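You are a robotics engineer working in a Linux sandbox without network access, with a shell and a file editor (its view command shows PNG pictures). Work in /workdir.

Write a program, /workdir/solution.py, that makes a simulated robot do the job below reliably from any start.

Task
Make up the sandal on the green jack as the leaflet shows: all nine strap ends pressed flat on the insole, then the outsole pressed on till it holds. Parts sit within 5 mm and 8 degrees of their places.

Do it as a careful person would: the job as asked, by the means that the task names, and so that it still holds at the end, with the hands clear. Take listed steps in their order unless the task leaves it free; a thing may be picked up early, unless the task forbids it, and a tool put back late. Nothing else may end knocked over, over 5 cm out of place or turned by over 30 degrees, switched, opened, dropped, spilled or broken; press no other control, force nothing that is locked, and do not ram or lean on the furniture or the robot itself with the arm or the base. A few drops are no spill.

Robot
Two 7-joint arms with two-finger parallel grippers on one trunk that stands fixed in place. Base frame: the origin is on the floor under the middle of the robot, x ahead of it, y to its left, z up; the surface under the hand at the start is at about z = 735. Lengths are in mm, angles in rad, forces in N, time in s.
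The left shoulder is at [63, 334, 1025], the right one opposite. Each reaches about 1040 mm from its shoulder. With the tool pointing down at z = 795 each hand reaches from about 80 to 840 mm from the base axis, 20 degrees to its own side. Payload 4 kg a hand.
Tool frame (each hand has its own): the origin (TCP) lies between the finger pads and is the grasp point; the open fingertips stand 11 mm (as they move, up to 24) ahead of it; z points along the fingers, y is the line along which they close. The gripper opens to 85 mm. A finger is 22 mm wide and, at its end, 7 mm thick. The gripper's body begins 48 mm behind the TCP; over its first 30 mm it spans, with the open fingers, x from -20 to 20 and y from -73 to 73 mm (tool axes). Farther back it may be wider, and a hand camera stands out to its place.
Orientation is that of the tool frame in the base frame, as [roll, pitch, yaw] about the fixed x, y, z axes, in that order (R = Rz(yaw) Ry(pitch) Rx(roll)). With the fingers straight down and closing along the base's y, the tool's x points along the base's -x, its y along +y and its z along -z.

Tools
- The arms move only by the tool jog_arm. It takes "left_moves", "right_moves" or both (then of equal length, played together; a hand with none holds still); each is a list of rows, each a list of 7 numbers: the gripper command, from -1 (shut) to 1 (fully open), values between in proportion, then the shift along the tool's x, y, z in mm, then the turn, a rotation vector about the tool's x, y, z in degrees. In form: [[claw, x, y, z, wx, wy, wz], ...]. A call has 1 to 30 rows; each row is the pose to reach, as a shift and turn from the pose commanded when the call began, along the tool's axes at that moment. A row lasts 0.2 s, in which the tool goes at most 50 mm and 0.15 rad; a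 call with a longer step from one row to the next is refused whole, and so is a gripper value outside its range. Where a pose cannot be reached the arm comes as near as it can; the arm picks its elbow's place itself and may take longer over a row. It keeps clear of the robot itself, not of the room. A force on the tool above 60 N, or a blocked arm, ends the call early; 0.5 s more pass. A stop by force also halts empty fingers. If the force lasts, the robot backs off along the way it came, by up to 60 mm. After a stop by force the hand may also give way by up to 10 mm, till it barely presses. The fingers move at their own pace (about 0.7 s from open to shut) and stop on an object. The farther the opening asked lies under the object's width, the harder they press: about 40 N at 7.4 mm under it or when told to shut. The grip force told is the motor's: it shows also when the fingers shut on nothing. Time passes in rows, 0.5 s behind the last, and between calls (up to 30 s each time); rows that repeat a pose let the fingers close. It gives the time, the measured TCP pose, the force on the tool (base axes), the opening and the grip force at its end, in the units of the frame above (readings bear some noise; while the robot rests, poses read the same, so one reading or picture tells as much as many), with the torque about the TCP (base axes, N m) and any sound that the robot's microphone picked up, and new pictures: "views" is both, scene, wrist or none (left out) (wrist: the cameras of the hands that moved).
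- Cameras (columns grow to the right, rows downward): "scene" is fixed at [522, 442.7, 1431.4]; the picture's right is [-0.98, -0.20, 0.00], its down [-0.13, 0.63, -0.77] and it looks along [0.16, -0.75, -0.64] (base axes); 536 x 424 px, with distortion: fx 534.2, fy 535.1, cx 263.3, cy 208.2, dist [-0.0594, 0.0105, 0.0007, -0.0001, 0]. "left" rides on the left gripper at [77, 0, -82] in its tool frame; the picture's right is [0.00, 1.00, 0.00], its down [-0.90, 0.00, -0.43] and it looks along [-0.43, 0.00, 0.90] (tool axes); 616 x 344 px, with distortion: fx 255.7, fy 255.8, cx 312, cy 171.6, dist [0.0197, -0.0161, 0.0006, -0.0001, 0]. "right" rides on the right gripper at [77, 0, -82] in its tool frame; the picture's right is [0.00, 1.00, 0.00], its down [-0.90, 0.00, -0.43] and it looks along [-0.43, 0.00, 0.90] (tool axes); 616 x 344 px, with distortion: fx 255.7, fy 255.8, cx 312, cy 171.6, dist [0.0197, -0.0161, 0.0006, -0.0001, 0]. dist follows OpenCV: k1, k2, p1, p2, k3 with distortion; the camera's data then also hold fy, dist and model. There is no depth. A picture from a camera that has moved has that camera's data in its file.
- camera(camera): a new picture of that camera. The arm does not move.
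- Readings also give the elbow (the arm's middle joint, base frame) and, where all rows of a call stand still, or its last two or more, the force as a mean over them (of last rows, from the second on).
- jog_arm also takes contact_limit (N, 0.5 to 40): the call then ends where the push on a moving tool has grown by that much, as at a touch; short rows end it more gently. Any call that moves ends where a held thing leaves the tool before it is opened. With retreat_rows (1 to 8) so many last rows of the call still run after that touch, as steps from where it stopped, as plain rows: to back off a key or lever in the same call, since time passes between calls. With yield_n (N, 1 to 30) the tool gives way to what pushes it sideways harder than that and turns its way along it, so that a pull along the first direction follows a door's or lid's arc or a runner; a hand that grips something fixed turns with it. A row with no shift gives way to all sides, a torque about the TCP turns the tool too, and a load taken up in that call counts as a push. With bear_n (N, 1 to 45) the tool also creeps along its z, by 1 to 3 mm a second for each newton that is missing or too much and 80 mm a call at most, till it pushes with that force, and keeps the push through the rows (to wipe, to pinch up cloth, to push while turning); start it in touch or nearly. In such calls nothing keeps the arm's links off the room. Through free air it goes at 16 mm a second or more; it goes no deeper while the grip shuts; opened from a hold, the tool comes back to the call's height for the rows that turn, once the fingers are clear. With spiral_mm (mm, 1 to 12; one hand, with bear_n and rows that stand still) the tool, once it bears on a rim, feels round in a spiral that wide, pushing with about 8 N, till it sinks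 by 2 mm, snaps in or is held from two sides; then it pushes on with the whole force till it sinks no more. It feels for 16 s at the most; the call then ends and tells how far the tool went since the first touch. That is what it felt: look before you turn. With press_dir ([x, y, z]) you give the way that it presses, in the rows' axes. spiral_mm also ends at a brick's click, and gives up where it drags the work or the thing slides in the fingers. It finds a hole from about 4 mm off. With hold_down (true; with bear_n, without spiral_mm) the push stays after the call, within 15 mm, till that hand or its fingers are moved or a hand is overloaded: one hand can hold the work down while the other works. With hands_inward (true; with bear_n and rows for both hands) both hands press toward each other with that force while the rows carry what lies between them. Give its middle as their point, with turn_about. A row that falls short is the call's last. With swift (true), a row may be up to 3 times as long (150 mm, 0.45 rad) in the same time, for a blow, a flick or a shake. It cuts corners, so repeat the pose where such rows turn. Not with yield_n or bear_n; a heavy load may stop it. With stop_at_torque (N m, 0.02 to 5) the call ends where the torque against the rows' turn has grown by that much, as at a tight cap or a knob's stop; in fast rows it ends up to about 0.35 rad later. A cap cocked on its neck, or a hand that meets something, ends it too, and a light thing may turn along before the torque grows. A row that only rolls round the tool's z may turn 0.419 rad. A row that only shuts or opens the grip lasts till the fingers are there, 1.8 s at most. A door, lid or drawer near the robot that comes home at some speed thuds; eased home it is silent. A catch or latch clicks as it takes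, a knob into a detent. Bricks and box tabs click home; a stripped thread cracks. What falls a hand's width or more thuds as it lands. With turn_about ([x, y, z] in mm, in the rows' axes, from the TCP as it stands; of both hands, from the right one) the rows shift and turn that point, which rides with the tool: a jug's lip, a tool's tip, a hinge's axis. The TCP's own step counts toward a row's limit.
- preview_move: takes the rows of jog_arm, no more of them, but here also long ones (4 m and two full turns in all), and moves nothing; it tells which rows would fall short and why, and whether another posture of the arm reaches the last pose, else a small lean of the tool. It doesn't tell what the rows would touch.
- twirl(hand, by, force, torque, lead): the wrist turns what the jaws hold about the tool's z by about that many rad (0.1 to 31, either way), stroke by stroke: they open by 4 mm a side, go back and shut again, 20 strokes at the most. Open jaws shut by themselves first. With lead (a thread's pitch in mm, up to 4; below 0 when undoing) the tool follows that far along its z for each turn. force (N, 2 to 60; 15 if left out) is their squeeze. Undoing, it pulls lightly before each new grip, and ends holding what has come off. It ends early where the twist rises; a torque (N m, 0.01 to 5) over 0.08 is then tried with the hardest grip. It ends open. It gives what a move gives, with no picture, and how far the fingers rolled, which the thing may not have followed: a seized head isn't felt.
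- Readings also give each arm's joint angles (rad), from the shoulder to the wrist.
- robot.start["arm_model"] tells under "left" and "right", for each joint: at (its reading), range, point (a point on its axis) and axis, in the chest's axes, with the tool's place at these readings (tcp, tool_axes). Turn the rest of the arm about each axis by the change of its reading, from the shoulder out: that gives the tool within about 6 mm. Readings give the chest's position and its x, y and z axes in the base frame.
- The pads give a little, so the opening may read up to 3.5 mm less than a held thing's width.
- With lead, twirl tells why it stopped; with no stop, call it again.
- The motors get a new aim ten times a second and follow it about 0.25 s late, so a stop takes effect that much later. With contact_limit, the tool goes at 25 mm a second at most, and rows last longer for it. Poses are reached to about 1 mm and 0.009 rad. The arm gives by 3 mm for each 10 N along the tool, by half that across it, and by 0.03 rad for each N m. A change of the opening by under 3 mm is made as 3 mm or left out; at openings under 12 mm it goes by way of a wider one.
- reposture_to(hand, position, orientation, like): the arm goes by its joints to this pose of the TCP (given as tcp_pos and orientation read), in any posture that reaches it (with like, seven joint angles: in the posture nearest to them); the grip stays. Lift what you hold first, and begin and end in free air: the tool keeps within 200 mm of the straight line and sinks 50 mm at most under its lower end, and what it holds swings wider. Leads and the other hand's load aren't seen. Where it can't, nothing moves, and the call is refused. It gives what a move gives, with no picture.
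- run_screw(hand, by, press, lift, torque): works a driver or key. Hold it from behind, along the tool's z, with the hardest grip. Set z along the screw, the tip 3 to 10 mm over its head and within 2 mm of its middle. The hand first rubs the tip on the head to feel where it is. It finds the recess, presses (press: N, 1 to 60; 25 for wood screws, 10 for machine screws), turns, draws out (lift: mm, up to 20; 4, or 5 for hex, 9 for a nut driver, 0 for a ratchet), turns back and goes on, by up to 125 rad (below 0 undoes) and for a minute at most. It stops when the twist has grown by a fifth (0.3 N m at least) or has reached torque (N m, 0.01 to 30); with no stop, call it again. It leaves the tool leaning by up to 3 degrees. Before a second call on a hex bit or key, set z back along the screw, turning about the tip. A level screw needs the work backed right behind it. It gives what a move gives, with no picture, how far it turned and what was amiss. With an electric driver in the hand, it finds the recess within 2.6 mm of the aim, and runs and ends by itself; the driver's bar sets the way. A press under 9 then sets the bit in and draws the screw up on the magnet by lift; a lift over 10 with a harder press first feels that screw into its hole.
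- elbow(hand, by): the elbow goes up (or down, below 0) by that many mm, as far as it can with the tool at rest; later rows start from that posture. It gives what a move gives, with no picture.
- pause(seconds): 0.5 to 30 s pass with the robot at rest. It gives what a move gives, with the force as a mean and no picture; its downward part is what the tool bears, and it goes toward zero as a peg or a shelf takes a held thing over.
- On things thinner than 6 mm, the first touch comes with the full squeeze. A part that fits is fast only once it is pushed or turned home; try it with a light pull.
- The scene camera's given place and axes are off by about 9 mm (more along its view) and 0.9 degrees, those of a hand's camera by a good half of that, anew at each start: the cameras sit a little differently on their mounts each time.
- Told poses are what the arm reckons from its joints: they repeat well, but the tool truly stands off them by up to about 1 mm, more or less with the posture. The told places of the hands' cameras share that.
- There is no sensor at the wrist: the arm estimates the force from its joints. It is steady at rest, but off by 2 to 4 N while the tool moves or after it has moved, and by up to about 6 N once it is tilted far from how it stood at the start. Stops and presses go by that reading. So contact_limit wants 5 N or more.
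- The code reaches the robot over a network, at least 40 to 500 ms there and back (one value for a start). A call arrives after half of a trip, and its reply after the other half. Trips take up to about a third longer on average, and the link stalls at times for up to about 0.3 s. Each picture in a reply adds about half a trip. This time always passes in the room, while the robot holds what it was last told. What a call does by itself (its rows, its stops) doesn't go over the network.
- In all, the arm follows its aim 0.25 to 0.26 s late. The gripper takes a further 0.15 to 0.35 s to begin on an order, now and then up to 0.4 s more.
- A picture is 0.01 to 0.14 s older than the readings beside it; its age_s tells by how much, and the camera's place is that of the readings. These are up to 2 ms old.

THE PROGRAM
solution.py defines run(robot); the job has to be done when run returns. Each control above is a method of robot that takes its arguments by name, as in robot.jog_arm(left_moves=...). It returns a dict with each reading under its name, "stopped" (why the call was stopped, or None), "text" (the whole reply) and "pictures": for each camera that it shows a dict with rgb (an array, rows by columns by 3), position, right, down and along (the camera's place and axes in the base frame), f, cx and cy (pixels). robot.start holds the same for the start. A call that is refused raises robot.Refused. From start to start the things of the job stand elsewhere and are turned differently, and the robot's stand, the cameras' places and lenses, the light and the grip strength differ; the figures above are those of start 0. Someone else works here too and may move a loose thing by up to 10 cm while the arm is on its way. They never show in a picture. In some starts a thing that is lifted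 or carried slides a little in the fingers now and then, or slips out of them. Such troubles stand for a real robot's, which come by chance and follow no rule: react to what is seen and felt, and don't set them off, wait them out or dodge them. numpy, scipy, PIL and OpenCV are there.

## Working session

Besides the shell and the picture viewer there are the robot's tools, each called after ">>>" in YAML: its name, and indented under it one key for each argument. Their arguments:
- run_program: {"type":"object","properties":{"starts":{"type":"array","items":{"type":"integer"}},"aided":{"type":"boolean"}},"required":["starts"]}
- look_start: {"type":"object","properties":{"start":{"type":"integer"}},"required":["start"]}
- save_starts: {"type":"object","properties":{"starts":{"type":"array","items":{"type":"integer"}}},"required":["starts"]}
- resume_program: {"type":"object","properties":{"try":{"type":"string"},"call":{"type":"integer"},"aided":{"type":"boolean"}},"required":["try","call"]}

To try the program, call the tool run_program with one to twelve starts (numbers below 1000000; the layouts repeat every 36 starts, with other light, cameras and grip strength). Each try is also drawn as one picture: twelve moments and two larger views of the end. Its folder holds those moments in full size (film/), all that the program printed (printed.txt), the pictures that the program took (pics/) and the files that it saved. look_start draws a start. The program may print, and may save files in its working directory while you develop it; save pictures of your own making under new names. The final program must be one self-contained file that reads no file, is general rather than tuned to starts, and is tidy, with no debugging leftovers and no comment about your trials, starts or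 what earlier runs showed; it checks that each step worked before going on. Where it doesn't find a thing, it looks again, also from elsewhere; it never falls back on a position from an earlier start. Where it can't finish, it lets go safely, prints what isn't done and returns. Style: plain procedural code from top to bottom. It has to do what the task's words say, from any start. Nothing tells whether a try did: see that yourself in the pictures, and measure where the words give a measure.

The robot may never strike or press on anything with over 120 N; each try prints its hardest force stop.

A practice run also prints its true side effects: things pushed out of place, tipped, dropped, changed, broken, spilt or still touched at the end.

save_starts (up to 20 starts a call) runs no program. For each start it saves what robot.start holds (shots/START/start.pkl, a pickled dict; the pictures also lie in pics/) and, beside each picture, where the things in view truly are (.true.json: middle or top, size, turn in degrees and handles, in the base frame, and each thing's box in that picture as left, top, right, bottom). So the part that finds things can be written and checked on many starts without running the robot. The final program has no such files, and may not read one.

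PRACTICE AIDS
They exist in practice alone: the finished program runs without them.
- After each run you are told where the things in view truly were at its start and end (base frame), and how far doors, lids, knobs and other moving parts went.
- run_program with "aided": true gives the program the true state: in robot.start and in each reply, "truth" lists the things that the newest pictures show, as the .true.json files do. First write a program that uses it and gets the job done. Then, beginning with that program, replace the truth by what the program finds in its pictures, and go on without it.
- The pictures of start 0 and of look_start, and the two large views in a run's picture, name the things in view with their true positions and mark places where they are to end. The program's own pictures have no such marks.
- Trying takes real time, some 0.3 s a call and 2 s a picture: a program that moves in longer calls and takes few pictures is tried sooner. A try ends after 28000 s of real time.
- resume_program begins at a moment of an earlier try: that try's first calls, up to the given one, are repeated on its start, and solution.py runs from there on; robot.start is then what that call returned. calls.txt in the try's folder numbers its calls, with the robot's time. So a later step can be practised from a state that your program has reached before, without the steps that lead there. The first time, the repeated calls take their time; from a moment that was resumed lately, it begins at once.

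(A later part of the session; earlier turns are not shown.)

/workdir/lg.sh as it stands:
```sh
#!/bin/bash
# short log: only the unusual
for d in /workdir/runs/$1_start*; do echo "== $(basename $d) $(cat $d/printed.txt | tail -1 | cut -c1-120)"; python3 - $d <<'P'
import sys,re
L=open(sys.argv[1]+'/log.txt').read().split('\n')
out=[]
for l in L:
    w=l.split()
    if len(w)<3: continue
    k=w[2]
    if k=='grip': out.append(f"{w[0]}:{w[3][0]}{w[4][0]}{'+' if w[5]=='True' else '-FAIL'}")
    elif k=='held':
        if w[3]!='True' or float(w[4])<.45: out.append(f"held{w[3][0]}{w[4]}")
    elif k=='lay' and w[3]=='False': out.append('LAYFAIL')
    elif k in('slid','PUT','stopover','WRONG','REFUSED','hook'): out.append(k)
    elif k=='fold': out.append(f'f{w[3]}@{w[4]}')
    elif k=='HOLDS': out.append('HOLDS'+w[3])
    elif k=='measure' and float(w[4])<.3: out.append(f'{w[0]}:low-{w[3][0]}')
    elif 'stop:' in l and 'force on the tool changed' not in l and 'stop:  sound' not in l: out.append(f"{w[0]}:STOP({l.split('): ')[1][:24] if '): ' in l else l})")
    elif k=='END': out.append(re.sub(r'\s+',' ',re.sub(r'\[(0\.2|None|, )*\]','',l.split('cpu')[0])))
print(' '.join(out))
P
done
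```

>>> run_program:
  starts: [2034,2036,2040,2043,2044,2045,2046,2047,2048,2049,2050,2051]
  aided: false

```text
start 2034: the program ran to its end; ended at 600 s after 308 calls; force stops 0; side effects: none; picture: runs/045_start2034/film.png
truly, at the start (base frame, mm): moulded upper middle [546.0, 17.0, 781.0], turned 129.0 degrees; drilled last middle [595.0, -274.0, 786.0], turned 23.0 degrees; cemented insole middle [737.0, -319.0, 749.0], turned -107.0 degrees; filled outsole middle [738.0, -38.0, 742.0], turned -81.0 degrees; fourth strap end middle [490.0, 71.0, 822.0], turned to 125.0 degrees (shut 0.0, open 125.0); third strap end middle [483.0, 41.0, 822.0], turned to 125.0 degrees (shut 0.0, open 125.0); fifth strap end middle [520.0, 76.0, 822.0], turned to 125.0 degrees (shut 0.0, open 125.0); second strap end middle [496.0, 19.0, 822.0], turned to 125.0 degrees (shut 0.0, open 125.0); sixth strap end middle [543.0, 69.0, 822.0], turned to 125.0 degrees (shut 0.0, open 125.0); first strap end middle [510.0, 1.0, 822.0], turned to 125.0 degrees (shut 0.0, open 125.0); seventh strap end middle [562.0, 53.0, 822.0], turned to 125.0 degrees (shut 0.0, open 125.0); ninth strap end middle [537.0, -24.0, 823.0], turned to 125.0 degrees (shut 0.0, open 125.0); eighth strap end middle [587.0, 16.0, 823.0], turned to 125.0 degrees (shut 0.0, open 125.0); peg block middle [574.0, -284.0, 753.0], turned 23.0 degrees; left footbed middle [567.0, -463.0, 750.0], turned -1.0 degrees; rib rest middle [567.0, -463.0, 741.0], turned -1.0 degrees
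truly, at the end (base frame, mm): moulded upper middle [606.0, -166.0, 819.0], turned -1.0 degrees; drilled last middle [605.0, -163.0, 816.0], turned -1.0 degrees; cemented insole middle [604.0, -163.0, 850.0], turned -1.0 degrees; filled outsole middle [604.0, -163.0, 860.0], turned -1.0 degrees; left footbed middle [567.0, -463.0, 750.0], turned -1.0 degrees; rib rest middle [567.0, -463.0, 741.0], turned -1.0 degrees; left tread sole middle [566.0, -563.0, 742.0], turned -1.0 degrees; polishing cloth middle [564.0, 276.0, 755.0], its own corners [[543.0, 394.0, 738.0], [562.0, 293.0, 736.0], [654.0, 168.0, 736.0], [518.0, 316.0, 748.0]], 20% lying open; peg block middle [574.0, -284.0, 753.0], turned 23.0 degrees
truly, parts that move: fourth strap end turns from 0 (shut) to 125 (open) degrees: 125 at the start, -0.8 to 125 on the way, 0.2 at the end; third strap end turns from 0 (shut) to 125 (open) degrees: 125 at the start, -0.3 to 125 on the way, 0.2 at the end; fifth strap end turns from 0 (shut) to 125 (open) degrees: 125 at the start, -0.5 to 125 on the way, 0.2 at the end; second strap end turns from 0 (shut) to 125 (open) degrees: 125 at the start, -0.4 to 125 on the way, 0.2 at the end; sixth strap end turns from 0 (shut) to 125 (open) degrees: 125 at the start, -0.9 to 125 on the way, 0.2 at the end; first strap end turns from 0 (shut) to 125 (open) degrees: 125 at the start, -0.6 to 125 on the way, 0.2 at the end; seventh strap end turns from 0 (shut) to 125 (open) degrees: 125 at the start, -0.5 to 125 on the way, 0.2 at the end; ninth strap end turns from 0 (shut) to 125 (open) degrees: 125 at the start, -0.5 to 125 on the way, 0.2 at the end
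The sandal is made up.

start 2036: the program ran to its end; ended at 1006 s after 499 calls; force stops 0; side effects: none; picture: runs/045_start2036/film.png
truly, at the start (base frame, mm): moulded upper middle [542.0, -225.0, 769.0], turned -5.0 degrees; drilled last middle [605.0, -413.0, 786.0], turned 0.0 degrees; cemented insole middle [794.0, -368.0, 749.0], turned -100.0 degrees; filled outsole middle [688.0, -447.0, 742.0], turned 78.0 degrees; left footbed middle [564.0, -599.0, 750.0], turned -8.0 degrees; rib rest middle [563.0, -599.0, 741.0], turned -8.0 degrees; left tread sole middle [549.0, -698.0, 742.0], turned -8.0 degrees; peg block middle [582.0, -414.0, 753.0], turned 0.0 degrees; left toe strap middle [693.0, -612.0, 759.0], turned -8.0 degrees; ninth strap end middle [519.0, -189.0, 811.0], turned to 125.0 degrees (shut 0.0, open 125.0); first strap end middle [556.0, -188.0, 810.0], turned to 125.0 degrees (shut 0.0, open 125.0); eighth strap end middle [513.0, -253.0, 811.0], turned to 125.0 degrees (shut 0.0, open 125.0); second strap end middle [579.0, -190.0, 810.0], turned to 125.0 degrees (shut 0.0, open 125.0); seventh strap end middle [556.0, -261.0, 810.0], turned to 125.0 degrees (shut 0.0, open 125.0); left instep strap middle [767.0, -621.0, 758.0], turned -8.0 degrees; sixth strap end middle [581.0, -259.0, 810.0], turned to 125.0 degrees (shut 0.0, open 125.0)
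truly, at the end (base frame, mm): moulded upper middle [643.0, -309.0, 819.0], turned -8.0 degrees; drilled last middle [642.0, -306.0, 816.0], turned -7.0 degrees; cemented insole middle [641.0, -308.0, 850.0], turned -8.0 degrees; filled outsole middle [641.0, -308.0, 860.0], turned -8.0 degrees; left footbed middle [564.0, -599.0, 750.0], turned -8.0 degrees; rib rest middle [563.0, -599.0, 741.0], turned -8.0 degrees; peg block middle [583.0, -415.0, 753.0], turned 1.0 degrees; ninth strap end middle [620.0, -286.0, 854.0], turned to 0.2 degrees (shut 0.0, open 125.0); left tread sole middle [549.0, -698.0, 742.0], turned -8.0 degrees; first strap end middle [657.0, -284.0, 854.0], turned to 0.2 degrees (shut 0.0, open 125.0); second strap end middle [679.0, -287.0, 854.0], turned to 0.2 degrees (shut 0.0, open 125.0)
truly, parts that move: ninth strap end turns from 0 (shut) to 125 (open) degrees: 125 at the start, 0 to 125 on the way, 0.2 at the end; first strap end turns from 0 (shut) to 125 (open) degrees: 125 at the start, -1 to 125 on the way, 0.2 at the end; eighth strap end turns from 0 (shut) to 125 (open) degrees: 125 at the start, -0.5 to 125 on the way, 0.2 at the end; second strap end turns from 0 (shut) to 125 (open) degrees: 125 at the start, -0.8 to 125 on the way, 0.2 at the end; seventh strap end turns from 0 (shut) to 125 (open) degrees: 125 at the start, -0.6 to 125 on the way, 0.2 at the end; sixth strap end turns from 0 (shut) to 125 (open) degrees: 125 at the start, -0.7 to 125 on the way, 0.2 at the end; fifth strap end turns from 0 (shut) to 125 (open) degrees: 125 at the start, -0.5 to 125 on the way, 0.2 at the end; fourth strap end turns from 0 (shut) to 125 (open) degrees: 125 at the start, -0.4 to 125 on the way, 0.2 at the end
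The sandal is made up.

start 2040: the program ran to its end; ended at 565 s after 337 calls; force stops 0; side effects: none; picture: runs/045_start2040/film.png
truly, at the start (base frame, mm): moulded upper middle [559.0, -73.0, 771.0], turned -40.0 degrees; drilled last middle [574.0, -347.0, 786.0], turned -5.0 degrees; cemented insole middle [729.0, -299.0, 749.0], turned -64.0 degrees; filled outsole middle [764.0, -38.0, 742.0], turned -85.0 degrees; eighth strap end middle [552.0, -85.0, 827.0], turned to 125.0 degrees (shut 0.0, open 125.0); ninth strap end middle [582.0, -32.0, 807.0], turned to 125.0 degrees (shut 0.0, open 125.0); peg block middle [551.0, -346.0, 753.0], turned -5.0 degrees; seventh strap end middle [578.0, -113.0, 805.0], turned to 125.0 degrees (shut 0.0, open 125.0); first strap end middle [607.0, -48.0, 786.0], turned to 125.0 degrees (shut 0.0, open 125.0); sixth strap end middle [596.0, -123.0, 791.0], turned to 124.9 degrees (shut 0.0, open 125.0); left footbed middle [581.0, -466.0, 750.0], turned 3.0 degrees; rib rest middle [580.0, -466.0, 741.0], turned 3.0 degrees; polishing cloth middle [535.0, 271.0, 755.0], its own corners [[508.0, 388.0, 738.0], [533.0, 289.0, 736.0], [631.0, 169.0, 736.0], [487.0, 309.0, 748.0]], 20% lying open; toe rest middle [576.0, -16.0, 753.0], turned 3.0 degrees; fifth strap end middle [616.0, -123.0, 776.0], turned to 125.1 degrees (shut 0.0, open 125.0); second strap end middle [622.0, -61.0, 775.0], turned to 125.0 degrees (shut 0.0, open 125.0)
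truly, at the end (base frame, mm): moulded upper middle [603.0, -167.0, 819.0], turned 3.0 degrees; drilled last middle [602.0, -164.0, 816.0], turned 3.0 degrees; cemented insole middle [602.0, -166.0, 850.0], turned 5.0 degrees; filled outsole middle [602.0, -166.0, 860.0], turned 4.0 degrees; left footbed middle [581.0, -466.0, 750.0], turned 3.0 degrees; rib rest middle [580.0, -466.0, 741.0], turned 3.0 degrees; small punch middle [332.0, 793.0, 765.0], turned -87.0 degrees; left tread sole middle [585.0, -566.0, 742.0], turned 3.0 degrees; peg block middle [550.0, -346.0, 753.0], turned -5.0 degrees; polishing cloth middle [535.0, 271.0, 755.0], its own corners [[508.0, 388.0, 738.0], [533.0, 289.0, 736.0], [631.0, 169.0, 736.0], [487.0, 309.0, 748.0]], 20% lying open; punch rack middle [353.0, 814.0, 746.0], turned -87.0 degrees; wax stick middle [660.0, 479.0, 764.0], turned -87.0 degrees; cream jar middle [657.0, 549.0, 755.0], turned 93.0 degrees; shoe brush middle [652.0, 648.0, 752.0], turned -87.0 degrees
truly, parts that move: eighth strap end turns from 0 (shut) to 125 (open) degrees: 125 at the start, -0.7 to 125 on the way, 0.2 at the end; ninth strap end turns from 0 (shut) to 125 (open) degrees: 125 at the start, -0.1 to 125 on the way, 0.2 at the end; seventh strap end turns from 0 (shut) to 125 (open) degrees: 125 at the start, -0.5 to 125 on the way, 0.2 at the end; first strap end turns from 0 (shut) to 125 (open) degrees: 125 at the start, -0.8 to 125 on the way, 0.2 at the end; sixth strap end turns from 0 (shut) to 125 (open) degrees: 124.9 at the start, -0.7 to 124.9 on the way, 0.2 at the end; fifth strap end turns from 0 (shut) to 125 (open) degrees: 125.1 at the start, -0.6 to 125.1 on the way, 0.2 at the end; second strap end turns from 0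 (shut) to 125 (open) degrees: 125 at the start, -0.5 to 125 on the way, 0.2 at the end; fourth strap end turns from 0 (shut) to 125 (open) degrees: 124.5 at the start, -0.6 to 124.5 on the way, 0.2 at the end
The sandal is made up.

start 2043: the program ran to its end; ended at 777 s after 449 calls; force stops 0; side effects: none; picture: runs/045_start2043/film.png
truly, at the start (base frame, mm): moulded upper middle [498.0, 31.0, 769.0], turned -35.0 degrees; drilled last middle [624.0, -292.0, 786.0], turned 6.0 degrees; cemented insole middle [790.0, -325.0, 749.0], turned -112.0 degrees; filled outsole middle [781.0, -20.0, 742.0], turned -94.0 degrees; first strap end middle [529.0, 57.0, 810.0], turned to 125.0 degrees (shut 0.0, open 125.0); second strap end middle [547.0, 43.0, 810.0], turned to 125.0 degrees (shut 0.0, open 125.0); ninth strap end middle [496.0, 74.0, 811.0], turned to 125.0 degrees (shut 0.0, open 125.0); third strap end middle [565.0, 25.0, 810.0], turned to 125.0 degrees (shut 0.0, open 125.0); fourth strap end middle [567.0, -5.0, 810.0], turned to 125.0 degrees (shut 0.0, open 125.0); fifth strap end middle [540.0, -19.0, 810.0], turned to 125.0 degrees (shut 0.0, open 125.0); seventh strap end middle [492.0, -7.0, 810.0], turned to 125.0 degrees (shut 0.0, open 125.0); sixth strap end middle [515.0, -18.0, 810.0], turned to 125.0 degrees (shut 0.0, open 125.0); eighth strap end middle [459.0, 21.0, 811.0], turned to 125.0 degrees (shut 0.0, open 125.0); left footbed middle [594.0, -460.0, 750.0], turned -3.0 degrees; rib rest middle [594.0, -460.0, 741.0], turned -3.0 degrees; peg block middle [601.0, -295.0, 753.0], turned 6.0 degrees
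truly, at the end (base frame, mm): moulded upper middle [648.0, -163.0, 819.0], turned -3.0 degrees; drilled last middle [647.0, -161.0, 816.0], turned -3.0 degrees; cemented insole middle [646.0, -161.0, 850.0], turned -3.0 degrees; filled outsole middle [646.0, -161.0, 860.0], turned -3.0 degrees; left footbed middle [594.0, -460.0, 750.0], turned -3.0 degrees; left tread sole middle [589.0, -560.0, 742.0], turned -3.0 degrees; peg block middle [601.0, -295.0, 753.0], turned 6.0 degrees
truly, parts that move: first strap end turns from 0 (shut) to 125 (open) degrees: 125 at the start, -0.4 to 125 on the way, 0.2 at the end; second strap end turns from 0 (shut) to 125 (open) degrees: 125 at the start, -0.5 to 125 on the way, 0.2 at the end; ninth strap end turns from 0 (shut) to 125 (open) degrees: 125 at the start, 0 to 125 on the way, 0.2 at the end; third strap end turns from 0 (shut) to 125 (open) degrees: 125 at the start, -0.1 to 125 on the way, 0.2 at the end; fourth strap end turns from 0 (shut) to 125 (open) degrees: 125 at the start, -0.4 to 125 on the way, 0.2 at the end; fifth strap end turns from 0 (shut) to 125 (open) degrees: 125 at the start, -0.5 to 125 on the way, 0.2 at the end; seventh strap end turns from 0 (shut) to 125 (open) degrees: 125 at the start, -0.4 to 125 on the way, 0.2 at the end; sixth strap end turns from 0 (shut) to 125 (open) degrees: 125 at the start, -0.7 to 125 on the way, 0.2 at the end
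The sandal is made up.

start 2044: the program ran to its end; ended at 544 s after 330 calls; force stops 0; side effects: none; picture: runs/045_start2044/film.png
truly, at the start (base frame, mm): moulded upper middle [417.0, -72.0, 765.0], turned 130.0 degrees; drilled last middle [580.0, -285.0, 786.0], turned 4.0 degrees; cemented insole middle [751.0, -228.0, 749.0], turned -103.0 degrees; filled outsole middle [718.0, 0.0, 742.0], turned 105.0 degrees; sixth strap end middle [369.0, -55.0, 806.0], turned to 125.0 degrees (shut 0.0, open 125.0); seventh strap end middle [386.0, -73.0, 812.0], turned to 125.0 degrees (shut 0.0, open 125.0); fifth strap end middle [352.0, -43.0, 792.0], turned to 125.0 degrees (shut 0.0, open 125.0); eighth strap end middle [412.0, -108.0, 810.0], turned to 125.0 degrees (shut 0.0, open 125.0); fourth strap end middle [336.0, -39.0, 767.0], turned to 125.0 degrees (shut 0.0, open 125.0); left footbed middle [614.0, -440.0, 750.0], turned 4.0 degrees; rib rest middle [613.0, -440.0, 741.0], turned 4.0 degrees; third strap end middle [342.0, -60.0, 745.0], turned to 125.0 degrees (shut 0.0, open 125.0); left tread sole middle [621.0, -540.0, 742.0], turned 4.0 degrees; second strap end middle [357.0, -81.0, 743.0], turned to 124.5 degrees (shut 0.0, open 125.0); first strap end middle [372.0, -98.0, 744.0], turned to 124.5 degrees (shut 0.0, open 125.0); ninth strap end middle [396.0, -125.0, 750.0], turned to 125.0 degrees (shut 0.0, open 125.0)
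truly, at the end (base frame, mm): moulded upper middle [629.0, -140.0, 819.0], turned 6.0 degrees; drilled last middle [627.0, -137.0, 816.0], turned 6.0 degrees; cemented insole middle [628.0, -139.0, 850.0], turned 6.0 degrees; filled outsole middle [628.0, -139.0, 860.0], turned 6.0 degrees; small punch middle [334.0, 813.0, 765.0], turned -86.0 degrees; small punch middle [378.0, 816.0, 765.0], turned -86.0 degrees; left footbed middle [614.0, -440.0, 750.0], turned 4.0 degrees; rib rest middle [613.0, -440.0, 741.0], turned 4.0 degrees; polishing cloth middle [550.0, 296.0, 755.0], its own corners [[520.0, 413.0, 738.0], [547.0, 313.0, 736.0], [648.0, 196.0, 736.0], [501.0, 333.0, 748.0]], 20% lying open; left tread sole middle [621.0, -540.0, 742.0], turned 4.0 degrees; medium punch middle [422.0, 820.0, 765.0], turned -86.0 degrees; peg block middle [557.0, -288.0, 753.0], turned 4.0 degrees; wax stick middle [669.0, 507.0, 764.0], turned -86.0 degrees; cream jar middle [664.0, 577.0, 755.0], turned 94.0 degrees; punch rack middle [355.0, 835.0, 746.0], turned -86.0 degrees
truly, parts that move: sixth strap end turns from 0 (shut) to 125 (open) degrees: 125 at the start, -0.7 to 125 on the way, 0.2 at the end; seventh strap end turns from 0 (shut) to 125 (open) degrees: 125 at the start, -0.6 to 125 on the way, 0.2 at the end; fifth strap end turns from 0 (shut) to 125 (open) degrees: 125 at the start, -0.6 to 125 on the way, 0.2 at the end; eighth strap end turns from 0 (shut) to 125 (open) degrees: 125 at the start, -0.6 to 126.4 on the way, 0.2 at the end; fourth strap end turns from 0 (shut) to 125 (open) degrees: 125 at the start, -0.4 to 125 on the way, 0.2 at the end; third strap end turns from 0 (shut) to 125 (open) degrees: 125 at the start, -0.2 to 125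 on the way, 0.2 at the end; second strap end turns from 0 (shut) to 125 (open) degrees: 124.5 at the start, -0.4 to 124.5 on the way, 0.2 at the end; first strap end turns from 0 (shut) to 125 (open) degrees: 124.5 at the start, -0.4 to 124.5 on the way, 0.2 at the end
The sandal is made up.

start 2045: the program ran to its end; ended at 612 s after 305 calls; force stops 0; side effects: none; picture: runs/045_start2045/film.png
truly, at the start (base frame, mm): moulded upper middle [405.0, 97.0, 769.0], turned -65.0 degrees; drilled last middle [638.0, -256.0, 786.0], turned -30.0 degrees; cemented insole middle [794.0, -232.0, 749.0], turned -83.0 degrees; filled outsole middle [747.0, 3.0, 742.0], turned -73.0 degrees; ninth strap end middle [424.0, 135.0, 811.0], turned to 125.0 degrees (shut 0.0, open 125.0); first strap end middle [444.0, 105.0, 810.0], turned to 125.0 degrees (shut 0.0, open 125.0); second strap end middle [454.0, 84.0, 810.0], turned to 125.0 degrees (shut 0.0, open 125.0); third strap end middle [461.0, 59.0, 810.0], turned to 125.0 degrees (shut 0.0, open 125.0); fourth strap end middle [447.0, 32.0, 810.0], turned to 125.0 degrees (shut 0.0, open 125.0); fifth strap end middle [417.0, 33.0, 810.0], turned to 125.0 degrees (shut 0.0, open 125.0); seventh strap end middle [381.0, 67.0, 810.0], turned to 125.0 degrees (shut 0.0, open 125.0); sixth strap end middle [395.0, 47.0, 810.0], turned to 125.0 degrees (shut 0.0, open 125.0); toe rest middle [478.0, 51.0, 753.0], turned 8.0 degrees; polishing cloth middle [532.0, 341.0, 755.0], its own corners [[500.0, 457.0, 738.0], [529.0, 358.0, 736.0], [633.0, 242.0, 736.0], [483.0, 376.0, 748.0]], 20% lying open; left footbed middle [609.0, -394.0, 750.0], turned 5.0 degrees; rib rest middle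 [608.0, -394.0, 741.0], turned 5.0 degrees
truly, at the end (base frame, mm): moulded upper middle [619.0, -95.0, 819.0], turned 5.0 degrees; drilled last middle [617.0, -92.0, 816.0], turned 5.0 degrees; cemented insole middle [616.0, -93.0, 850.0], turned 5.0 degrees; filled outsole middle [616.0, -93.0, 860.0], turned 6.0 degrees; polishing cloth middle [532.0, 341.0, 755.0], its own corners [[500.0, 457.0, 738.0], [529.0, 358.0, 736.0], [633.0, 242.0, 736.0], [483.0, 376.0, 748.0]], 20% lying open; left tread sole middle [618.0, -494.0, 742.0], turned 5.0 degrees; wax stick middle [648.0, 553.0, 764.0], turned -85.0 degrees; left footbed middle [609.0, -394.0, 750.0], turned 5.0 degrees; rib rest middle [608.0, -394.0, 741.0], turned 5.0 degrees; cream jar middle [642.0, 623.0, 755.0], turned 95.0 degrees
truly, parts that move: ninth strap end turns from 0 (shut) to 125 (open) degrees: 125 at the start, -0.4 to 125 on the way, 0.2 at the end; first strap end turns from 0 (shut) to 125 (open) degrees: 125 at the start, -0.5 to 125 on the way, 0.2 at the end; second strap end turns from 0 (shut) to 125 (open) degrees: 125 at the start, -0.4 to 125 on the way, 0.2 at the end; third strap end turns from 0 (shut) to 125 (open) degrees: 125 at the start, -0.2 to 125 on the way, 0.2 at the end; fourth strap end turns from 0 (shut) to 125 (open) degrees: 125 at the start, -0.5 to 125 on the way, 0.2 at the end; fifth strap end turns from 0 (shut) to 125 (open) degrees: 125 at the start, -0.7 to 125 on the way, 0.2 at the end; seventh strap end turns from 0 (shut) to 125 (open) degrees: 125 at the start, -0.6 to 125 on the way, 0.2 at the end; sixth strap end turns from 0 (shut) to 125 (open) degrees: 125 at the start, -0.6 to 125 on the way, 0.2 at the end
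The sandal is made up.

start 2046: the program ran to its end; ended at 522 s after 305 calls; force stops 0; side effects: none; picture: runs/045_start2046/film.png
truly, at the start (base frame, mm): moulded upper middle [586.0, -50.0, 769.0], turned 35.0 degrees; drilled last middle [565.0, -236.0, 786.0], turned 3.0 degrees; cemented insole middle [805.0, -219.0, 749.0], turned -45.0 degrees; filled outsole middle [741.0, 56.0, 742.0], turned -86.0 degrees; second strap end middle [591.0, 0.0, 810.0], turned to 125.0 degrees (shut 0.0, open 125.0); third strap end middle [614.0, 11.0, 810.0], turned to 125.0 degrees (shut 0.0, open 125.0); first strap end middle [572.0, -13.0, 810.0], turned to 125.0 degrees (shut 0.0, open 125.0); ninth strap end middle [545.0, -37.0, 811.0], turned to 125.0 degrees (shut 0.0, open 125.0); fourth strap end middle [644.0, 2.0, 810.0], turned to 125.0 degrees (shut 0.0, open 125.0); fifth strap end middle [647.0, -28.0, 810.0], turned to 125.0 degrees (shut 0.0, open 125.0); sixth strap end middle [638.0, -51.0, 810.0], turned to 125.0 degrees (shut 0.0, open 125.0); seventh strap end middle [620.0, -69.0, 810.0], turned to 125.0 degrees (shut 0.0, open 125.0); polishing cloth middle [524.0, 301.0, 755.0], its own corners [[474.0, 410.0, 738.0], [518.0, 317.0, 736.0], [638.0, 219.0, 736.0], [469.0, 328.0, 748.0]], 20% lying open; peg block middle [542.0, -238.0, 753.0], turned 3.0 degrees; eighth strap end middle [582.0, -90.0, 811.0], turned to 125.0 degrees (shut 0.0, open 125.0); toe rest middle [620.0, 27.0, 753.0], turned 14.0 degrees
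truly, at the end (base frame, mm): moulded upper middle [676.0, -116.0, 819.0], turned 14.0 degrees; drilled last middle [674.0, -114.0, 816.0], turned 14.0 degrees; filled outsole middle [674.0, -115.0, 860.0], turned 15.0 degrees; small punch middle [265.0, 783.0, 765.0], turned -76.0 degrees; wax stick middle [605.0, 529.0, 764.0], turned -76.0 degrees; cream jar middle [588.0, 596.0, 755.0], turned 104.0 degrees; small punch middle [222.0, 773.0, 765.0], turned -76.0 degrees; medium punch middle [308.0, 794.0, 765.0], turned -76.0 degrees; polishing cloth middle [524.0, 301.0, 755.0], its own corners [[474.0, 410.0, 738.0], [518.0, 317.0, 736.0], [638.0, 219.0, 736.0], [469.0, 328.0, 748.0]], 20% lying open; shoe brush middle [564.0, 693.0, 752.0], turned -76.0 degrees; punch rack middle [239.0, 797.0, 746.0], turned -76.0 degrees; peg block middle [542.0, -238.0, 753.0], turned 3.0 degrees
truly, parts that move: second strap end turns from 0 (shut) to 125 (open) degrees: 125 at the start, -0.3 to 125 on the way, 0.2 at the end; third strap end turns from 0 (shut) to 125 (open) degrees: 125 at the start, -0.5 to 125 on the way, 0.2 at the end; first strap end turns from 0 (shut) to 125 (open) degrees: 125 at the start, -0.5 to 125 on the way, 0.2 at the end; ninth strap end turns from 0 (shut) to 125 (open) degrees: 125 at the start, 0.2 to 125 on the way, 0.2 at the end; fourth strap end turns from 0 (shut) to 125 (open) degrees: 125 at the start, -0.5 to 125 on the way, 0.2 at the end; fifth strap end turns from 0 (shut) to 125 (open) degrees: 125 at the start, -0.6 to 125 on the way, 0.2 at the end; sixth strap end turns from 0 (shut) to 125 (open) degrees: 125 at the start, -0.6 to 125 on the way, 0.2 at the end; seventh strap end turns from 0 (shut) to 125 (open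) degrees: 125 at the start, -0.5 to 125 on the way, 0.2 at the end
The sandal is made up.

start 2047: the program ran to its end; ended at 550 s after 327 calls; force stops 0; side effects: none; picture: runs/045_start2047/film.png
truly, at the start (base frame, mm): moulded upper middle [471.0, -41.0, 781.0], turned 20.0 degrees; drilled last middle [619.0, -328.0, 786.0], turned -27.0 degrees; cemented insole middle [747.0, -349.0, 749.0], turned -91.0 degrees; filled outsole middle [788.0, -130.0, 742.0], turned 104.0 degrees; ninth strap end middle [435.0, -19.0, 823.0], turned to 125.0 degrees (shut 0.0, open 125.0); first strap end middle [468.0, -2.0, 822.0], turned to 125.0 degrees (shut 0.0, open 125.0); second strap end middle [489.0, 6.0, 822.0], turned to 125.0 degrees (shut 0.0, open 125.0); eighth strap end middle [457.0, -79.0, 823.0], turned to 125.0 degrees (shut 0.0, open 125.0); third strap end middle [514.0, 11.0, 822.0], turned to 125.0 degrees (shut 0.0, open 125.0); seventh strap end middle [499.0, -68.0, 822.0], turned to 125.0 degrees (shut 0.0, open 125.0); fourth strap end middle [540.0, -6.0, 822.0], turned to 125.0 degrees (shut 0.0, open 125.0); sixth strap end middle [521.0, -56.0, 822.0], turned to 125.0 degrees (shut 0.0, open 125.0); fifth strap end middle [536.0, -36.0, 822.0], turned to 125.0 degrees (shut 0.0, open 125.0); toe rest middle [526.0, -50.0, 753.0], turned 5.0 degrees; left footbed middle [578.0, -504.0, 750.0], turned -4.0 degrees; rib rest middle [578.0, -504.0, 741.0], turned -4.0 degrees
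truly, at the end (base frame, mm): moulded upper middle [634.0, -208.0, 819.0], turned -4.0 degrees; drilled last middle [633.0, -205.0, 816.0], turned -4.0 degrees; cemented insole middle [632.0, -208.0, 850.0], turned -3.0 degrees; filled outsole middle [632.0, -208.0, 860.0], turned -4.0 degrees; left footbed middle [578.0, -504.0, 750.0], turned -4.0 degrees; rib rest middle [578.0, -504.0, 741.0], turned -4.0 degrees; left tread sole middle [572.0, -604.0, 742.0], turned -4.0 degrees; peg block middle [597.0, -319.0, 753.0], turned -26.0 degrees
truly, parts that move: ninth strap end turns from 0 (shut) to 125 (open) degrees: 125 at the start, -0 to 125 on the way, 0.2 at the end; first strap end turns from 0 (shut) to 125 (open) degrees: 125 at the start, -0.5 to 125 on the way, 0.2 at the end; second strap end turns from 0 (shut) to 125 (open) degrees: 125 at the start, -0.5 to 125 on the way, 0.2 at the end; eighth strap end turns from 0 (shut) to 125 (open) degrees: 125 at the start, -0.6 to 125 on the way, 0.2 at the end; third strap end turns from 0 (shut) to 125 (open) degrees: 125 at the start, -0.3 to 125 on the way, 0.2 at the end; seventh strap end turns from 0 (shut) to 125 (open) degrees: 125 at the start, -0.4 to 125 on the way, 0.2 at the end; fourth strap end turns from 0 (shut) to 125 (open) degrees: 125 at the start, -0.4 to 125 on the way, 0.2 at the end; sixth strap end turns from 0 (shut) to 125 (open) degrees: 125 at the start, -0.6 to 125 on the way, 0.2 at the end
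The sandal is made up.

start 2048: the program ran to its end; ended at 727 s after 378 calls; force stops 0; side effects: none; picture: runs/045_start2048/film.png
truly, at the start (base frame, mm): moulded upper middle [646.0, 91.0, 769.0], turned -2.0 degrees; drilled last middle [760.0, -78.0, 786.0], turned 7.0 degrees; cemented insole middle [921.0, -35.0, 749.0], turned -67.0 degrees; filled outsole middle [804.0, 254.0, 742.0], turned -58.0 degrees; ninth strap end middle [621.0, 126.0, 811.0], turned to 125.0 degrees (shut 0.0, open 125.0); first strap end middle [658.0, 129.0, 810.0], turned to 125.0 degrees (shut 0.0, open 125.0); polishing cloth middle [488.0, 412.0, 755.0], its own corners [[409.0, 503.0, 738.0], [477.0, 426.0, 736.0], [621.0, 367.0, 736.0], [428.0, 423.0, 748.0]], 20% lying open; second strap end middle [681.0, 129.0, 810.0], turned to 125.0 degrees (shut 0.0, open 125.0); eighth strap end middle [619.0, 61.0, 811.0], turned to 125.0 degrees (shut 0.0, open 125.0); third strap end middle [705.0, 124.0, 810.0], turned to 125.0 degrees (shut 0.0, open 125.0); fourth strap end middle [724.0, 99.0, 810.0], turned to 125.0 degrees (shut 0.0, open 125.0); toe rest middle [663.0, 156.0, 753.0], turned -4.0 degrees
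truly, at the end (base frame, mm): moulded upper middle [754.0, 57.0, 820.0], turned 31.0 degrees; drilled last middle [752.0, 59.0, 816.0], turned 31.0 degrees; cemented insole middle [752.0, 58.0, 850.0], turned 31.0 degrees; filled outsole middle [752.0, 58.0, 860.0], turned 31.0 degrees; polishing cloth middle [488.0, 412.0, 755.0], its own corners [[409.0, 503.0, 738.0], [477.0, 426.0, 736.0], [621.0, 367.0, 736.0], [428.0, 423.0, 748.0]], 20% lying open; wax stick middle [500.0, 654.0, 764.0], turned -59.0 degrees; cream jar middle [465.0, 714.0, 755.0], turned 121.0 degrees; shoe brush middle [413.0, 800.0, 752.0], turned -59.0 degrees
truly, parts that move: ninth strap end turns from 0 (shut) to 125 (open) degrees: 125 at the start, -0.5 to 125 on the way, 0.2 at the end; first strap end turns from 0 (shut) to 125 (open) degrees: 125 at the start, -0.8 to 125 on the way, 0.2 at the end; second strap end turns from 0 (shut) to 125 (open) degrees: 125 at the start, -0.4 to 125 on the way, 0.2 at the end; eighth strap end turns from 0 (shut) to 125 (open) degrees: 125 at the start, -0.7 to 125 on the way, 0.2 at the end; third strap end turns from 0 (shut) to 125 (open) degrees: 125 at the start, -0.6 to 125 on the way, 0.2 at the end; fourth strap end turns from 0 (shut) to 125 (open) degrees: 125 at the start, -0.5 to 125 on the way, 0.2 at the end; sixth strap end turns from 0 (shut) to 125 (open) degrees: 125 at the start, -0.6 to 125 on the way, 0.2 at the end; seventh strap end turns from 0 (shut) to 125 (open) degrees: 125 at the start, -0.8 to 125 on the way, 0.2 at the end
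The sandal is made up.

start 2049: the program ran to its end; ended at 624 s after 319 calls; force stops 0; side effects: none; picture: runs/045_start2049/film.png
truly, at the start (base frame, mm): moulded upper middle [652.0, 102.0, 763.0], turned 148.0 degrees; drilled last middle [714.0, -289.0, 786.0], turned 21.0 degrees; cemented insole middle [799.0, -98.0, 749.0], turned -80.0 degrees; filled outsole middle [766.0, 92.0, 742.0], turned 91.0 degrees; third strap end middle [610.0, 156.0, 801.0], turned to 125.0 degrees (shut 0.0, open 125.0); second strap end middle [629.0, 141.0, 809.0], turned to 125.0 degrees (shut 0.0, open 125.0); first strap end middle [649.0, 129.0, 812.0], turned to 125.0 degrees (shut 0.0, open 125.0); ninth strap end middle [681.0, 112.0, 814.0], turned to 125.0 degrees (shut 0.0, open 125.0); peg block middle [693.0, -298.0, 753.0], turned 21.0 degrees; polishing cloth middle [527.0, 277.0, 755.0], its own corners [[479.0, 388.0, 738.0], [521.0, 294.0, 736.0], [639.0, 193.0, 736.0], [473.0, 306.0, 748.0]], 20% lying open; fifth strap end middle [623.0, 172.0, 754.0], turned to 125.0 degrees (shut 0.0, open 125.0); seventh strap end middle [667.0, 153.0, 745.0], turned to 125.0 degrees (shut 0.0, open 125.0); toe rest middle [651.0, 4.0, 753.0], turned -26.0 degrees; left footbed middle [698.0, -441.0, 750.0], turned 13.0 degrees; eighth strap end middle [702.0, 129.0, 756.0], turned to 125.0 degrees (shut 0.0, open 125.0); rib rest middle [697.0, -441.0, 741.0], turned 13.0 degrees
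truly, at the end (base frame, mm): moulded upper middle [668.0, -143.0, 819.0], turned 13.0 degrees; drilled last middle [667.0, -140.0, 816.0], turned 13.0 degrees; cemented insole middle [665.0, -141.0, 850.0], turned 13.0 degrees; filled outsole middle [665.0, -142.0, 860.0], turned 12.0 degrees; small punch middle [280.0, 767.0, 765.0], turned -77.0 degrees; small punch middle [238.0, 757.0, 765.0], turned -77.0 degrees; medium punch middle [323.0, 776.0, 765.0], turned -77.0 degrees; cream jar middle [599.0, 571.0, 755.0], turned 103.0 degrees; wax stick middle [614.0, 503.0, 764.0], turned -77.0 degrees; shoe brush middle [577.0, 669.0, 752.0], turned -77.0 degrees; punch rack middle [255.0, 781.0, 746.0], turned -77.0 degrees; polishing cloth middle [527.0, 277.0, 755.0], its own corners [[479.0, 388.0, 738.0], [521.0, 294.0, 736.0], [639.0, 193.0, 736.0], [473.0, 306.0, 748.0]], 20% lying open
truly, parts that move: third strap end turns from 0 (shut) to 125 (open) degrees: 125 at the start, -0.3 to 125 on the way, 0.2 at the end; second strap end turns from 0 (shut) to 125 (open) degrees: 125 at the start, -0.4 to 125 on the way, 0.2 at the end; first strap end turns from 0 (shut) to 125 (open) degrees: 125 at the start, -0.8 to 125 on the way, 0.2 at the end; ninth strap end turns from 0 (shut) to 125 (open) degrees: 125 at the start, -0 to 125 on the way, 0.2 at the end; fifth strap end turns from 0 (shut) to 125 (open) degrees: 125 at the start, -0.6 to 125 on the way, 0.2 at the end; seventh strap end turns from 0 (shut) to 125 (open) degrees: 125 at the start, -0.5 to 125 on the way, 0.2 at the end; eighth strap end turns from 0 (shut) to 125 (open) degrees: 125 at the start, -0.4 to 125 on the way, 0.2 at the end; fourth strap end turns from 0 (shut) to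 125 (open) degrees: 125 at the start, -0.5 to 125 on the way, 0.2 at the end
The sandal is made up.

start 2050: the program ran to its end; ended at 639 s after 323 calls; force stops 0; side effects: none; picture: runs/045_start2050/film.png
truly, at the start (base frame, mm): moulded upper middle [648.0, -132.0, 781.0], turned -35.0 degrees; drilled last middle [658.0, -425.0, 786.0], turned -21.0 degrees; cemented insole middle [804.0, -341.0, 749.0], turned -95.0 degrees; filled outsole middle [830.0, -133.0, 742.0], turned -85.0 degrees; ninth strap end middle [645.0, -90.0, 823.0], turned to 125.0 degrees (shut 0.0, open 125.0); eighth strap end middle [608.0, -142.0, 823.0], turned to 125.0 degrees (shut 0.0, open 125.0); first strap end middle [678.0, -106.0, 822.0], turned to 125.0 degrees (shut 0.0, open 125.0); second strap end middle [697.0, -120.0, 822.0], turned to 125.0 degrees (shut 0.0, open 125.0); seventh strap end middle [642.0, -171.0, 822.0], turned to 125.0 degrees (shut 0.0, open 125.0); third strap end middle [715.0, -137.0, 822.0], turned to 125.0 degrees (shut 0.0, open 125.0); sixth strap end middle [665.0, -181.0, 822.0], turned to 125.0 degrees (shut 0.0, open 125.0); fifth strap end middle [690.0, -182.0, 822.0], turned to 125.0 degrees (shut 0.0, open 125.0); peg block middle [636.0, -418.0, 753.0], turned -21.0 degrees; fourth strap end middle [716.0, -168.0, 822.0], turned to 125.0 degrees (shut 0.0, open 125.0); left footbed middle [584.0, -531.0, 750.0], turned -9.0 degrees; rib rest middle [584.0, -531.0, 741.0], turned -9.0 degrees
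truly, at the end (base frame, mm): moulded upper middle [666.0, -243.0, 819.0], turned -9.0 degrees; filled outsole middle [661.0, -240.0, 860.0], turned -8.0 degrees; left footbed middle [584.0, -531.0, 750.0], turned -9.0 degrees; rib rest middle [584.0, -531.0, 741.0], turned -9.0 degrees; left tread sole middle [569.0, -630.0, 742.0], turned -9.0 degrees; peg block middle [636.0, -418.0, 753.0], turned -21.0 degrees; small punch middle [594.0, 753.0, 765.0], turned -99.0 degrees
truly, parts that move: ninth strap end turns from 0 (shut) to 125 (open) degrees: 125 at the start, -0.4 to 125 on the way, 0.2 at the end; eighth strap end turns from 0 (shut) to 125 (open) degrees: 125 at the start, -0.2 to 125 on the way, 0.2 at the end; first strap end turns from 0 (shut) to 125 (open) degrees: 125 at the start, -0.6 to 125 on the way, 0.2 at the end; second strap end turns from 0 (shut) to 125 (open) degrees: 125 at the start, -0.5 to 125 on the way, 0.2 at the end; seventh strap end turns from 0 (shut) to 125 (open) degrees: 125 at the start, -0.5 to 125 on the way, 0.2 at the end; third strap end turns from 0 (shut) to 125 (open) degrees: 125 at the start, -0 to 125 on the way, 0.2 at the end; sixth strap end turns from 0 (shut) to 125 (open) degrees: 125 at the start, -0.5 to 125 on the way, 0.2 at the end; fifth strap end turns from 0 (shut) to 125 (open) degrees: 125 at the start, -0.5 to 125 on the way, 0.2 at the end
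The sandal is made up.

start 2051: the program ran to its end; ended at 602 s after 310 calls; force stops 0; side effects: none; picture: runs/045_start2051/film.png
truly, at the start (base frame, mm): moulded upper middle [616.0, 9.0, 769.0], turned 142.0 degrees; drilled last middle [683.0, -251.0, 786.0], turned -26.0 degrees; cemented insole middle [812.0, -174.0, 749.0], turned -94.0 degrees; filled outsole middle [688.0, 48.0, 742.0], turned -83.0 degrees; fourth strap end middle [550.0, 48.0, 810.0], turned to 125.0 degrees (shut 0.0, open 125.0); third strap end middle [550.0, 18.0, 810.0], turned to 125.0 degrees (shut 0.0, open 125.0); fifth strap end middle [577.0, 61.0, 810.0], turned to 125.0 degrees (shut 0.0, open 125.0); second strap end middle [567.0, -1.0, 810.0], turned to 125.0 degrees (shut 0.0, open 125.0); sixth strap end middle [602.0, 59.0, 810.0], turned to 125.0 degrees (shut 0.0, open 125.0); first strap end middle [585.0, -15.0, 810.0], turned to 125.0 degrees (shut 0.0, open 125.0); seventh strap end middle [624.0, 47.0, 810.0], turned to 125.0 degrees (shut 0.0, open 125.0); ninth strap end middle [617.0, -33.0, 811.0], turned to 125.0 degrees (shut 0.0, open 125.0); toe rest middle [507.0, 67.0, 753.0], turned 7.0 degrees; peg block middle [662.0, -242.0, 753.0], turned -26.0 degrees; eighth strap end middle [656.0, 18.0, 811.0], turned to 125.0 degrees (shut 0.0, open 125.0); left footbed middle [642.0, -402.0, 750.0], turned 5.0 degrees
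truly, at the end (base frame, mm): moulded upper middle [652.0, -102.0, 819.0], turned 6.0 degrees; drilled last middle [651.0, -99.0, 816.0], turned 5.0 degrees; filled outsole middle [649.0, -102.0, 860.0], turned 5.0 degrees; polishing cloth middle [567.0, 334.0, 755.0], its own corners [[535.0, 449.0, 738.0], [564.0, 351.0, 736.0], [667.0, 235.0, 736.0], [517.0, 369.0, 748.0]], 20% lying open; small punch middle [343.0, 847.0, 765.0], turned -85.0 degrees; left tread sole middle [651.0, -501.0, 742.0], turned 5.0 degrees; small punch middle [387.0, 851.0, 765.0], turned -85.0 degrees; left footbed middle [642.0, -402.0, 750.0], turned 5.0 degrees; rib rest middle [641.0, -402.0, 741.0], turned 5.0 degrees; wax stick middle [683.0, 546.0, 764.0], turned -85.0 degrees; medium punch middle [431.0, 855.0, 765.0], turned -85.0 degrees; cream jar middle [677.0, 615.0, 755.0], turned 95.0 degrees
truly, parts that move: fourth strap end turns from 0 (shut) to 125 (open) degrees: 125 at the start, -0.5 to 125 on the way, 0.2 at the end; third strap end turns from 0 (shut) to 125 (open) degrees: 125 at the start, -0.4 to 125 on the way, 0.2 at the end; fifth strap end turns from 0 (shut) to 125 (open) degrees: 125 at the start, -0.5 to 125 on the way, 0.2 at the end; second strap end turns from 0 (shut) to 125 (open) degrees: 125 at the start, -0.4 to 125 on the way, 0.2 at the end; sixth strap end turns from 0 (shut) to 125 (open) degrees: 125 at the start, -0.5 to 125 on the way, 0.2 at the end; first strap end turns from 0 (shut) to 125 (open) degrees: 125 at the start, -0.5 to 125 on the way, 0.2 at the end; seventh strap end turns from 0 (shut) to 125 (open) degrees: 125 at the start, -0 to 125 on the way, 0.2 at the end; ninth strap end turns from 0 (shut) to 125 (open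) degrees: 125 at the start, 0.1 to 125 on the way, 0.2 at the end
The sandal is made up.
```

```bash
cd /workdir && export OMP_NUM_THREADS=1 OPENBLAS_NUM_THREADS=1 && ./lg.sh 045 | cut -c1-260; python t_press2.py 45
```

```text
== 045_start2034 The sandal is made up.
59:ul+ 94:lr+ 128:ir+ 228:ir+ slid 258:ol+ 299:ol+ HOLDSTrue 308 600s END 
== 045_start2036 The sandal is made up.
stopover stopover 58:ir+ 94:ur+ 126:lr+ 160:ir+ 190:ir+ slid 282:ir+ slid 309:or+ 350:or+ HOLDSFalse stopover 370:or+ 414:ir+ slid 446:or+ 490:or+ HOLDSTrue 499 1006s END 
== 045_start2040 The sandal is made up.
58:ur+ 92:lr+ 126:ir+ 151:ir+ slid 169:ir+ slid 257:ir+ slid 285:ol+ 328:ol+ HOLDSTrue 337 565s END 
== 045_start2043 The sandal is made up.
60:ur+ 94:lr+ 128:ir+ 228:ir+ slid 258:ol+ 304:ol+ HOLDSFalse stopover 325:ol+ 367:ir+ slid 396:or+ 440:or+ HOLDSTrue 449 777s END 
== 045_start2044 The sandal is made up.
59:ur+ heldT0.39 heldT0.39 heldT0.38 93:lr+ 127:ir+ 227:ir+ slid 254:or+ 283:or+ 321:or+ HOLDSTrue 330 544s END 
== 045_start2045 The sandal is made up.
58:ur+ 90:lr+ 124:ir+ 226:ir+ slid 254:ol+ 296:ol+ HOLDSTrue 305 612s END 
== 045_start2046 The sandal is made up.
58:ur+ 90:lr+ 124:ir+ 222:ir+ slid 251:ol+ 281:STOP(the arm was blocked; the) 296:ol+ HOLDSTrue 305 522s END 
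== 045_start2047 The sandal is made up.
58:ur+ 90:lr+ 131:ir+ 232:ir+ slid 250:ir+ slid 278:or+ 318:or+ HOLDSTrue 327 550s END 
== 045_start2048 The sandal is made up.
stopover stopover 60:il+ 94:ul+ 131:lr+ 162:ir-FAIL 169:low-i 183:ir-FAIL 190:low-i stopover 195:ir+ 299:il+ slid 327:ol+ 356:STOP(the arm was blocked; the) 369:ol+ HOLDSTrue 378 727s END 
== 045_start2049 The sandal is made up.
62:ul+ 97:lr+ 130:il+ 237:ir+ slid 266:or+ 310:or+ HOLDSTrue 319 624s END 
== 045_start2050 The sandal is made up.
60:ur+ 92:lr+ 124:ir+ 237:ol+ 268:ol+ 314:ol+ HOLDSTrue 323 639s END 
== 045_start2051 The sandal is made up.
stopover 61:ul+ 97:lr+ stopover 131:ir+ 229:ir+ slid 257:ol+ 287:STOP(the arm was blocked; the) 301:ol+ HOLDSTrue 310 602s END 
045/2034 T dz-2.1 F0 -0.7 F47 oi[-1.3 0.1 0.1] is[-0.2 0.5 -0.3] st[-24.9 -0.5] o[1.2 0.3 -0.3]
045/2036 F dz-2.0 F0 1.9 F48 oi[-0.8 -0.5 -0.1] is[-0.6 -0.4 -0.9] st[-23.9 0.3] o[2.2 -0.3 -0.2]
045/2036 T dz-1.8 F0 3.0 F45 oi[-1. -0. 0.3] is[-0.5 -0.5 -0.5] st[-23.9 0.3] o[2.3 -0.3 -0.2]
045/2040 T dz-2.0 F0 0.3 F47 oi[-1.4 -0.6 0.4] is[-0. 0.5 0.6] st[-24.6 0.6] o[2.6 -1.5 -0.2]
045/2043 F dz-0.8 F0 1.1 F48 oi[-1.8 -1.1 -0.4] is[-0.6 0.3 -1.6] st[-23.5 0. ] o[2.7 -1.3 0.9]
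045/2043 T dz-2.0 F0 1.8 F47 oi[-0.2 0. 0. ] is[-0.2 0.1 -0.1] st[-24.9 -0.1] o[2.3 -0.2 -0. ]
045/2044 T dz-1.8 F0 0.6 F48 oi[-0.2 1.4 -0. ] is[-0.2 -0.7 0.7] st[-25. -0.3] o[2.2 0.3 -0.1]
045/2045 T dz-2.0 F0 1.7 F47 oi[-1.4 0.2 0.2] is[-0. 0.2 -0.1] st[-24.7 -0.6] o[2.7 0.1 -0. ]
045/2046 T dz-1.2 F0 0.9 F3 oi[-1. 0.3 0.1] is[-0.3 0.4 0.2] st[-24.8 -0.3] o[2.1 -0.2 -0.3]
045/2047 T dz-1.9 F0 -0.3 F47 oi[-0.4 -0.1 -0.2] is[-0.7 -0.3 -0.9] st[-24. -0.2] o[2.4 -0.3 -0.1]
045/2048 T dz-1.2 F0 0.7 F2 oi[-0.6 -0.2 0.5] is[-0.3 0.1 -0.1] st[-25.1 0.3] o[2.3 0. -0. ]
045/2049 T dz-1.6 F0 2.3 F46 oi[-1.1 -1. -0.4] is[-0.6 0.4 -0.5] st[-24.1 0. ] o[2.4 0.2 -0.1]
045/2050 T dz-2.2 F0 0.2 F48 oi[-0.3 1.1 0. ] is[-2.1 0. 0.7] st[-22.3 -0.6] o[2.2 0.3 -0.1]
045/2051 T dz-1.4 F0 0.2 F3 oi[-1.4 0.7 -0.3] is[-0.2 -0.6 -0.3] st[-24.1 -0.1] o[2.4 0.1 -0.2]
```

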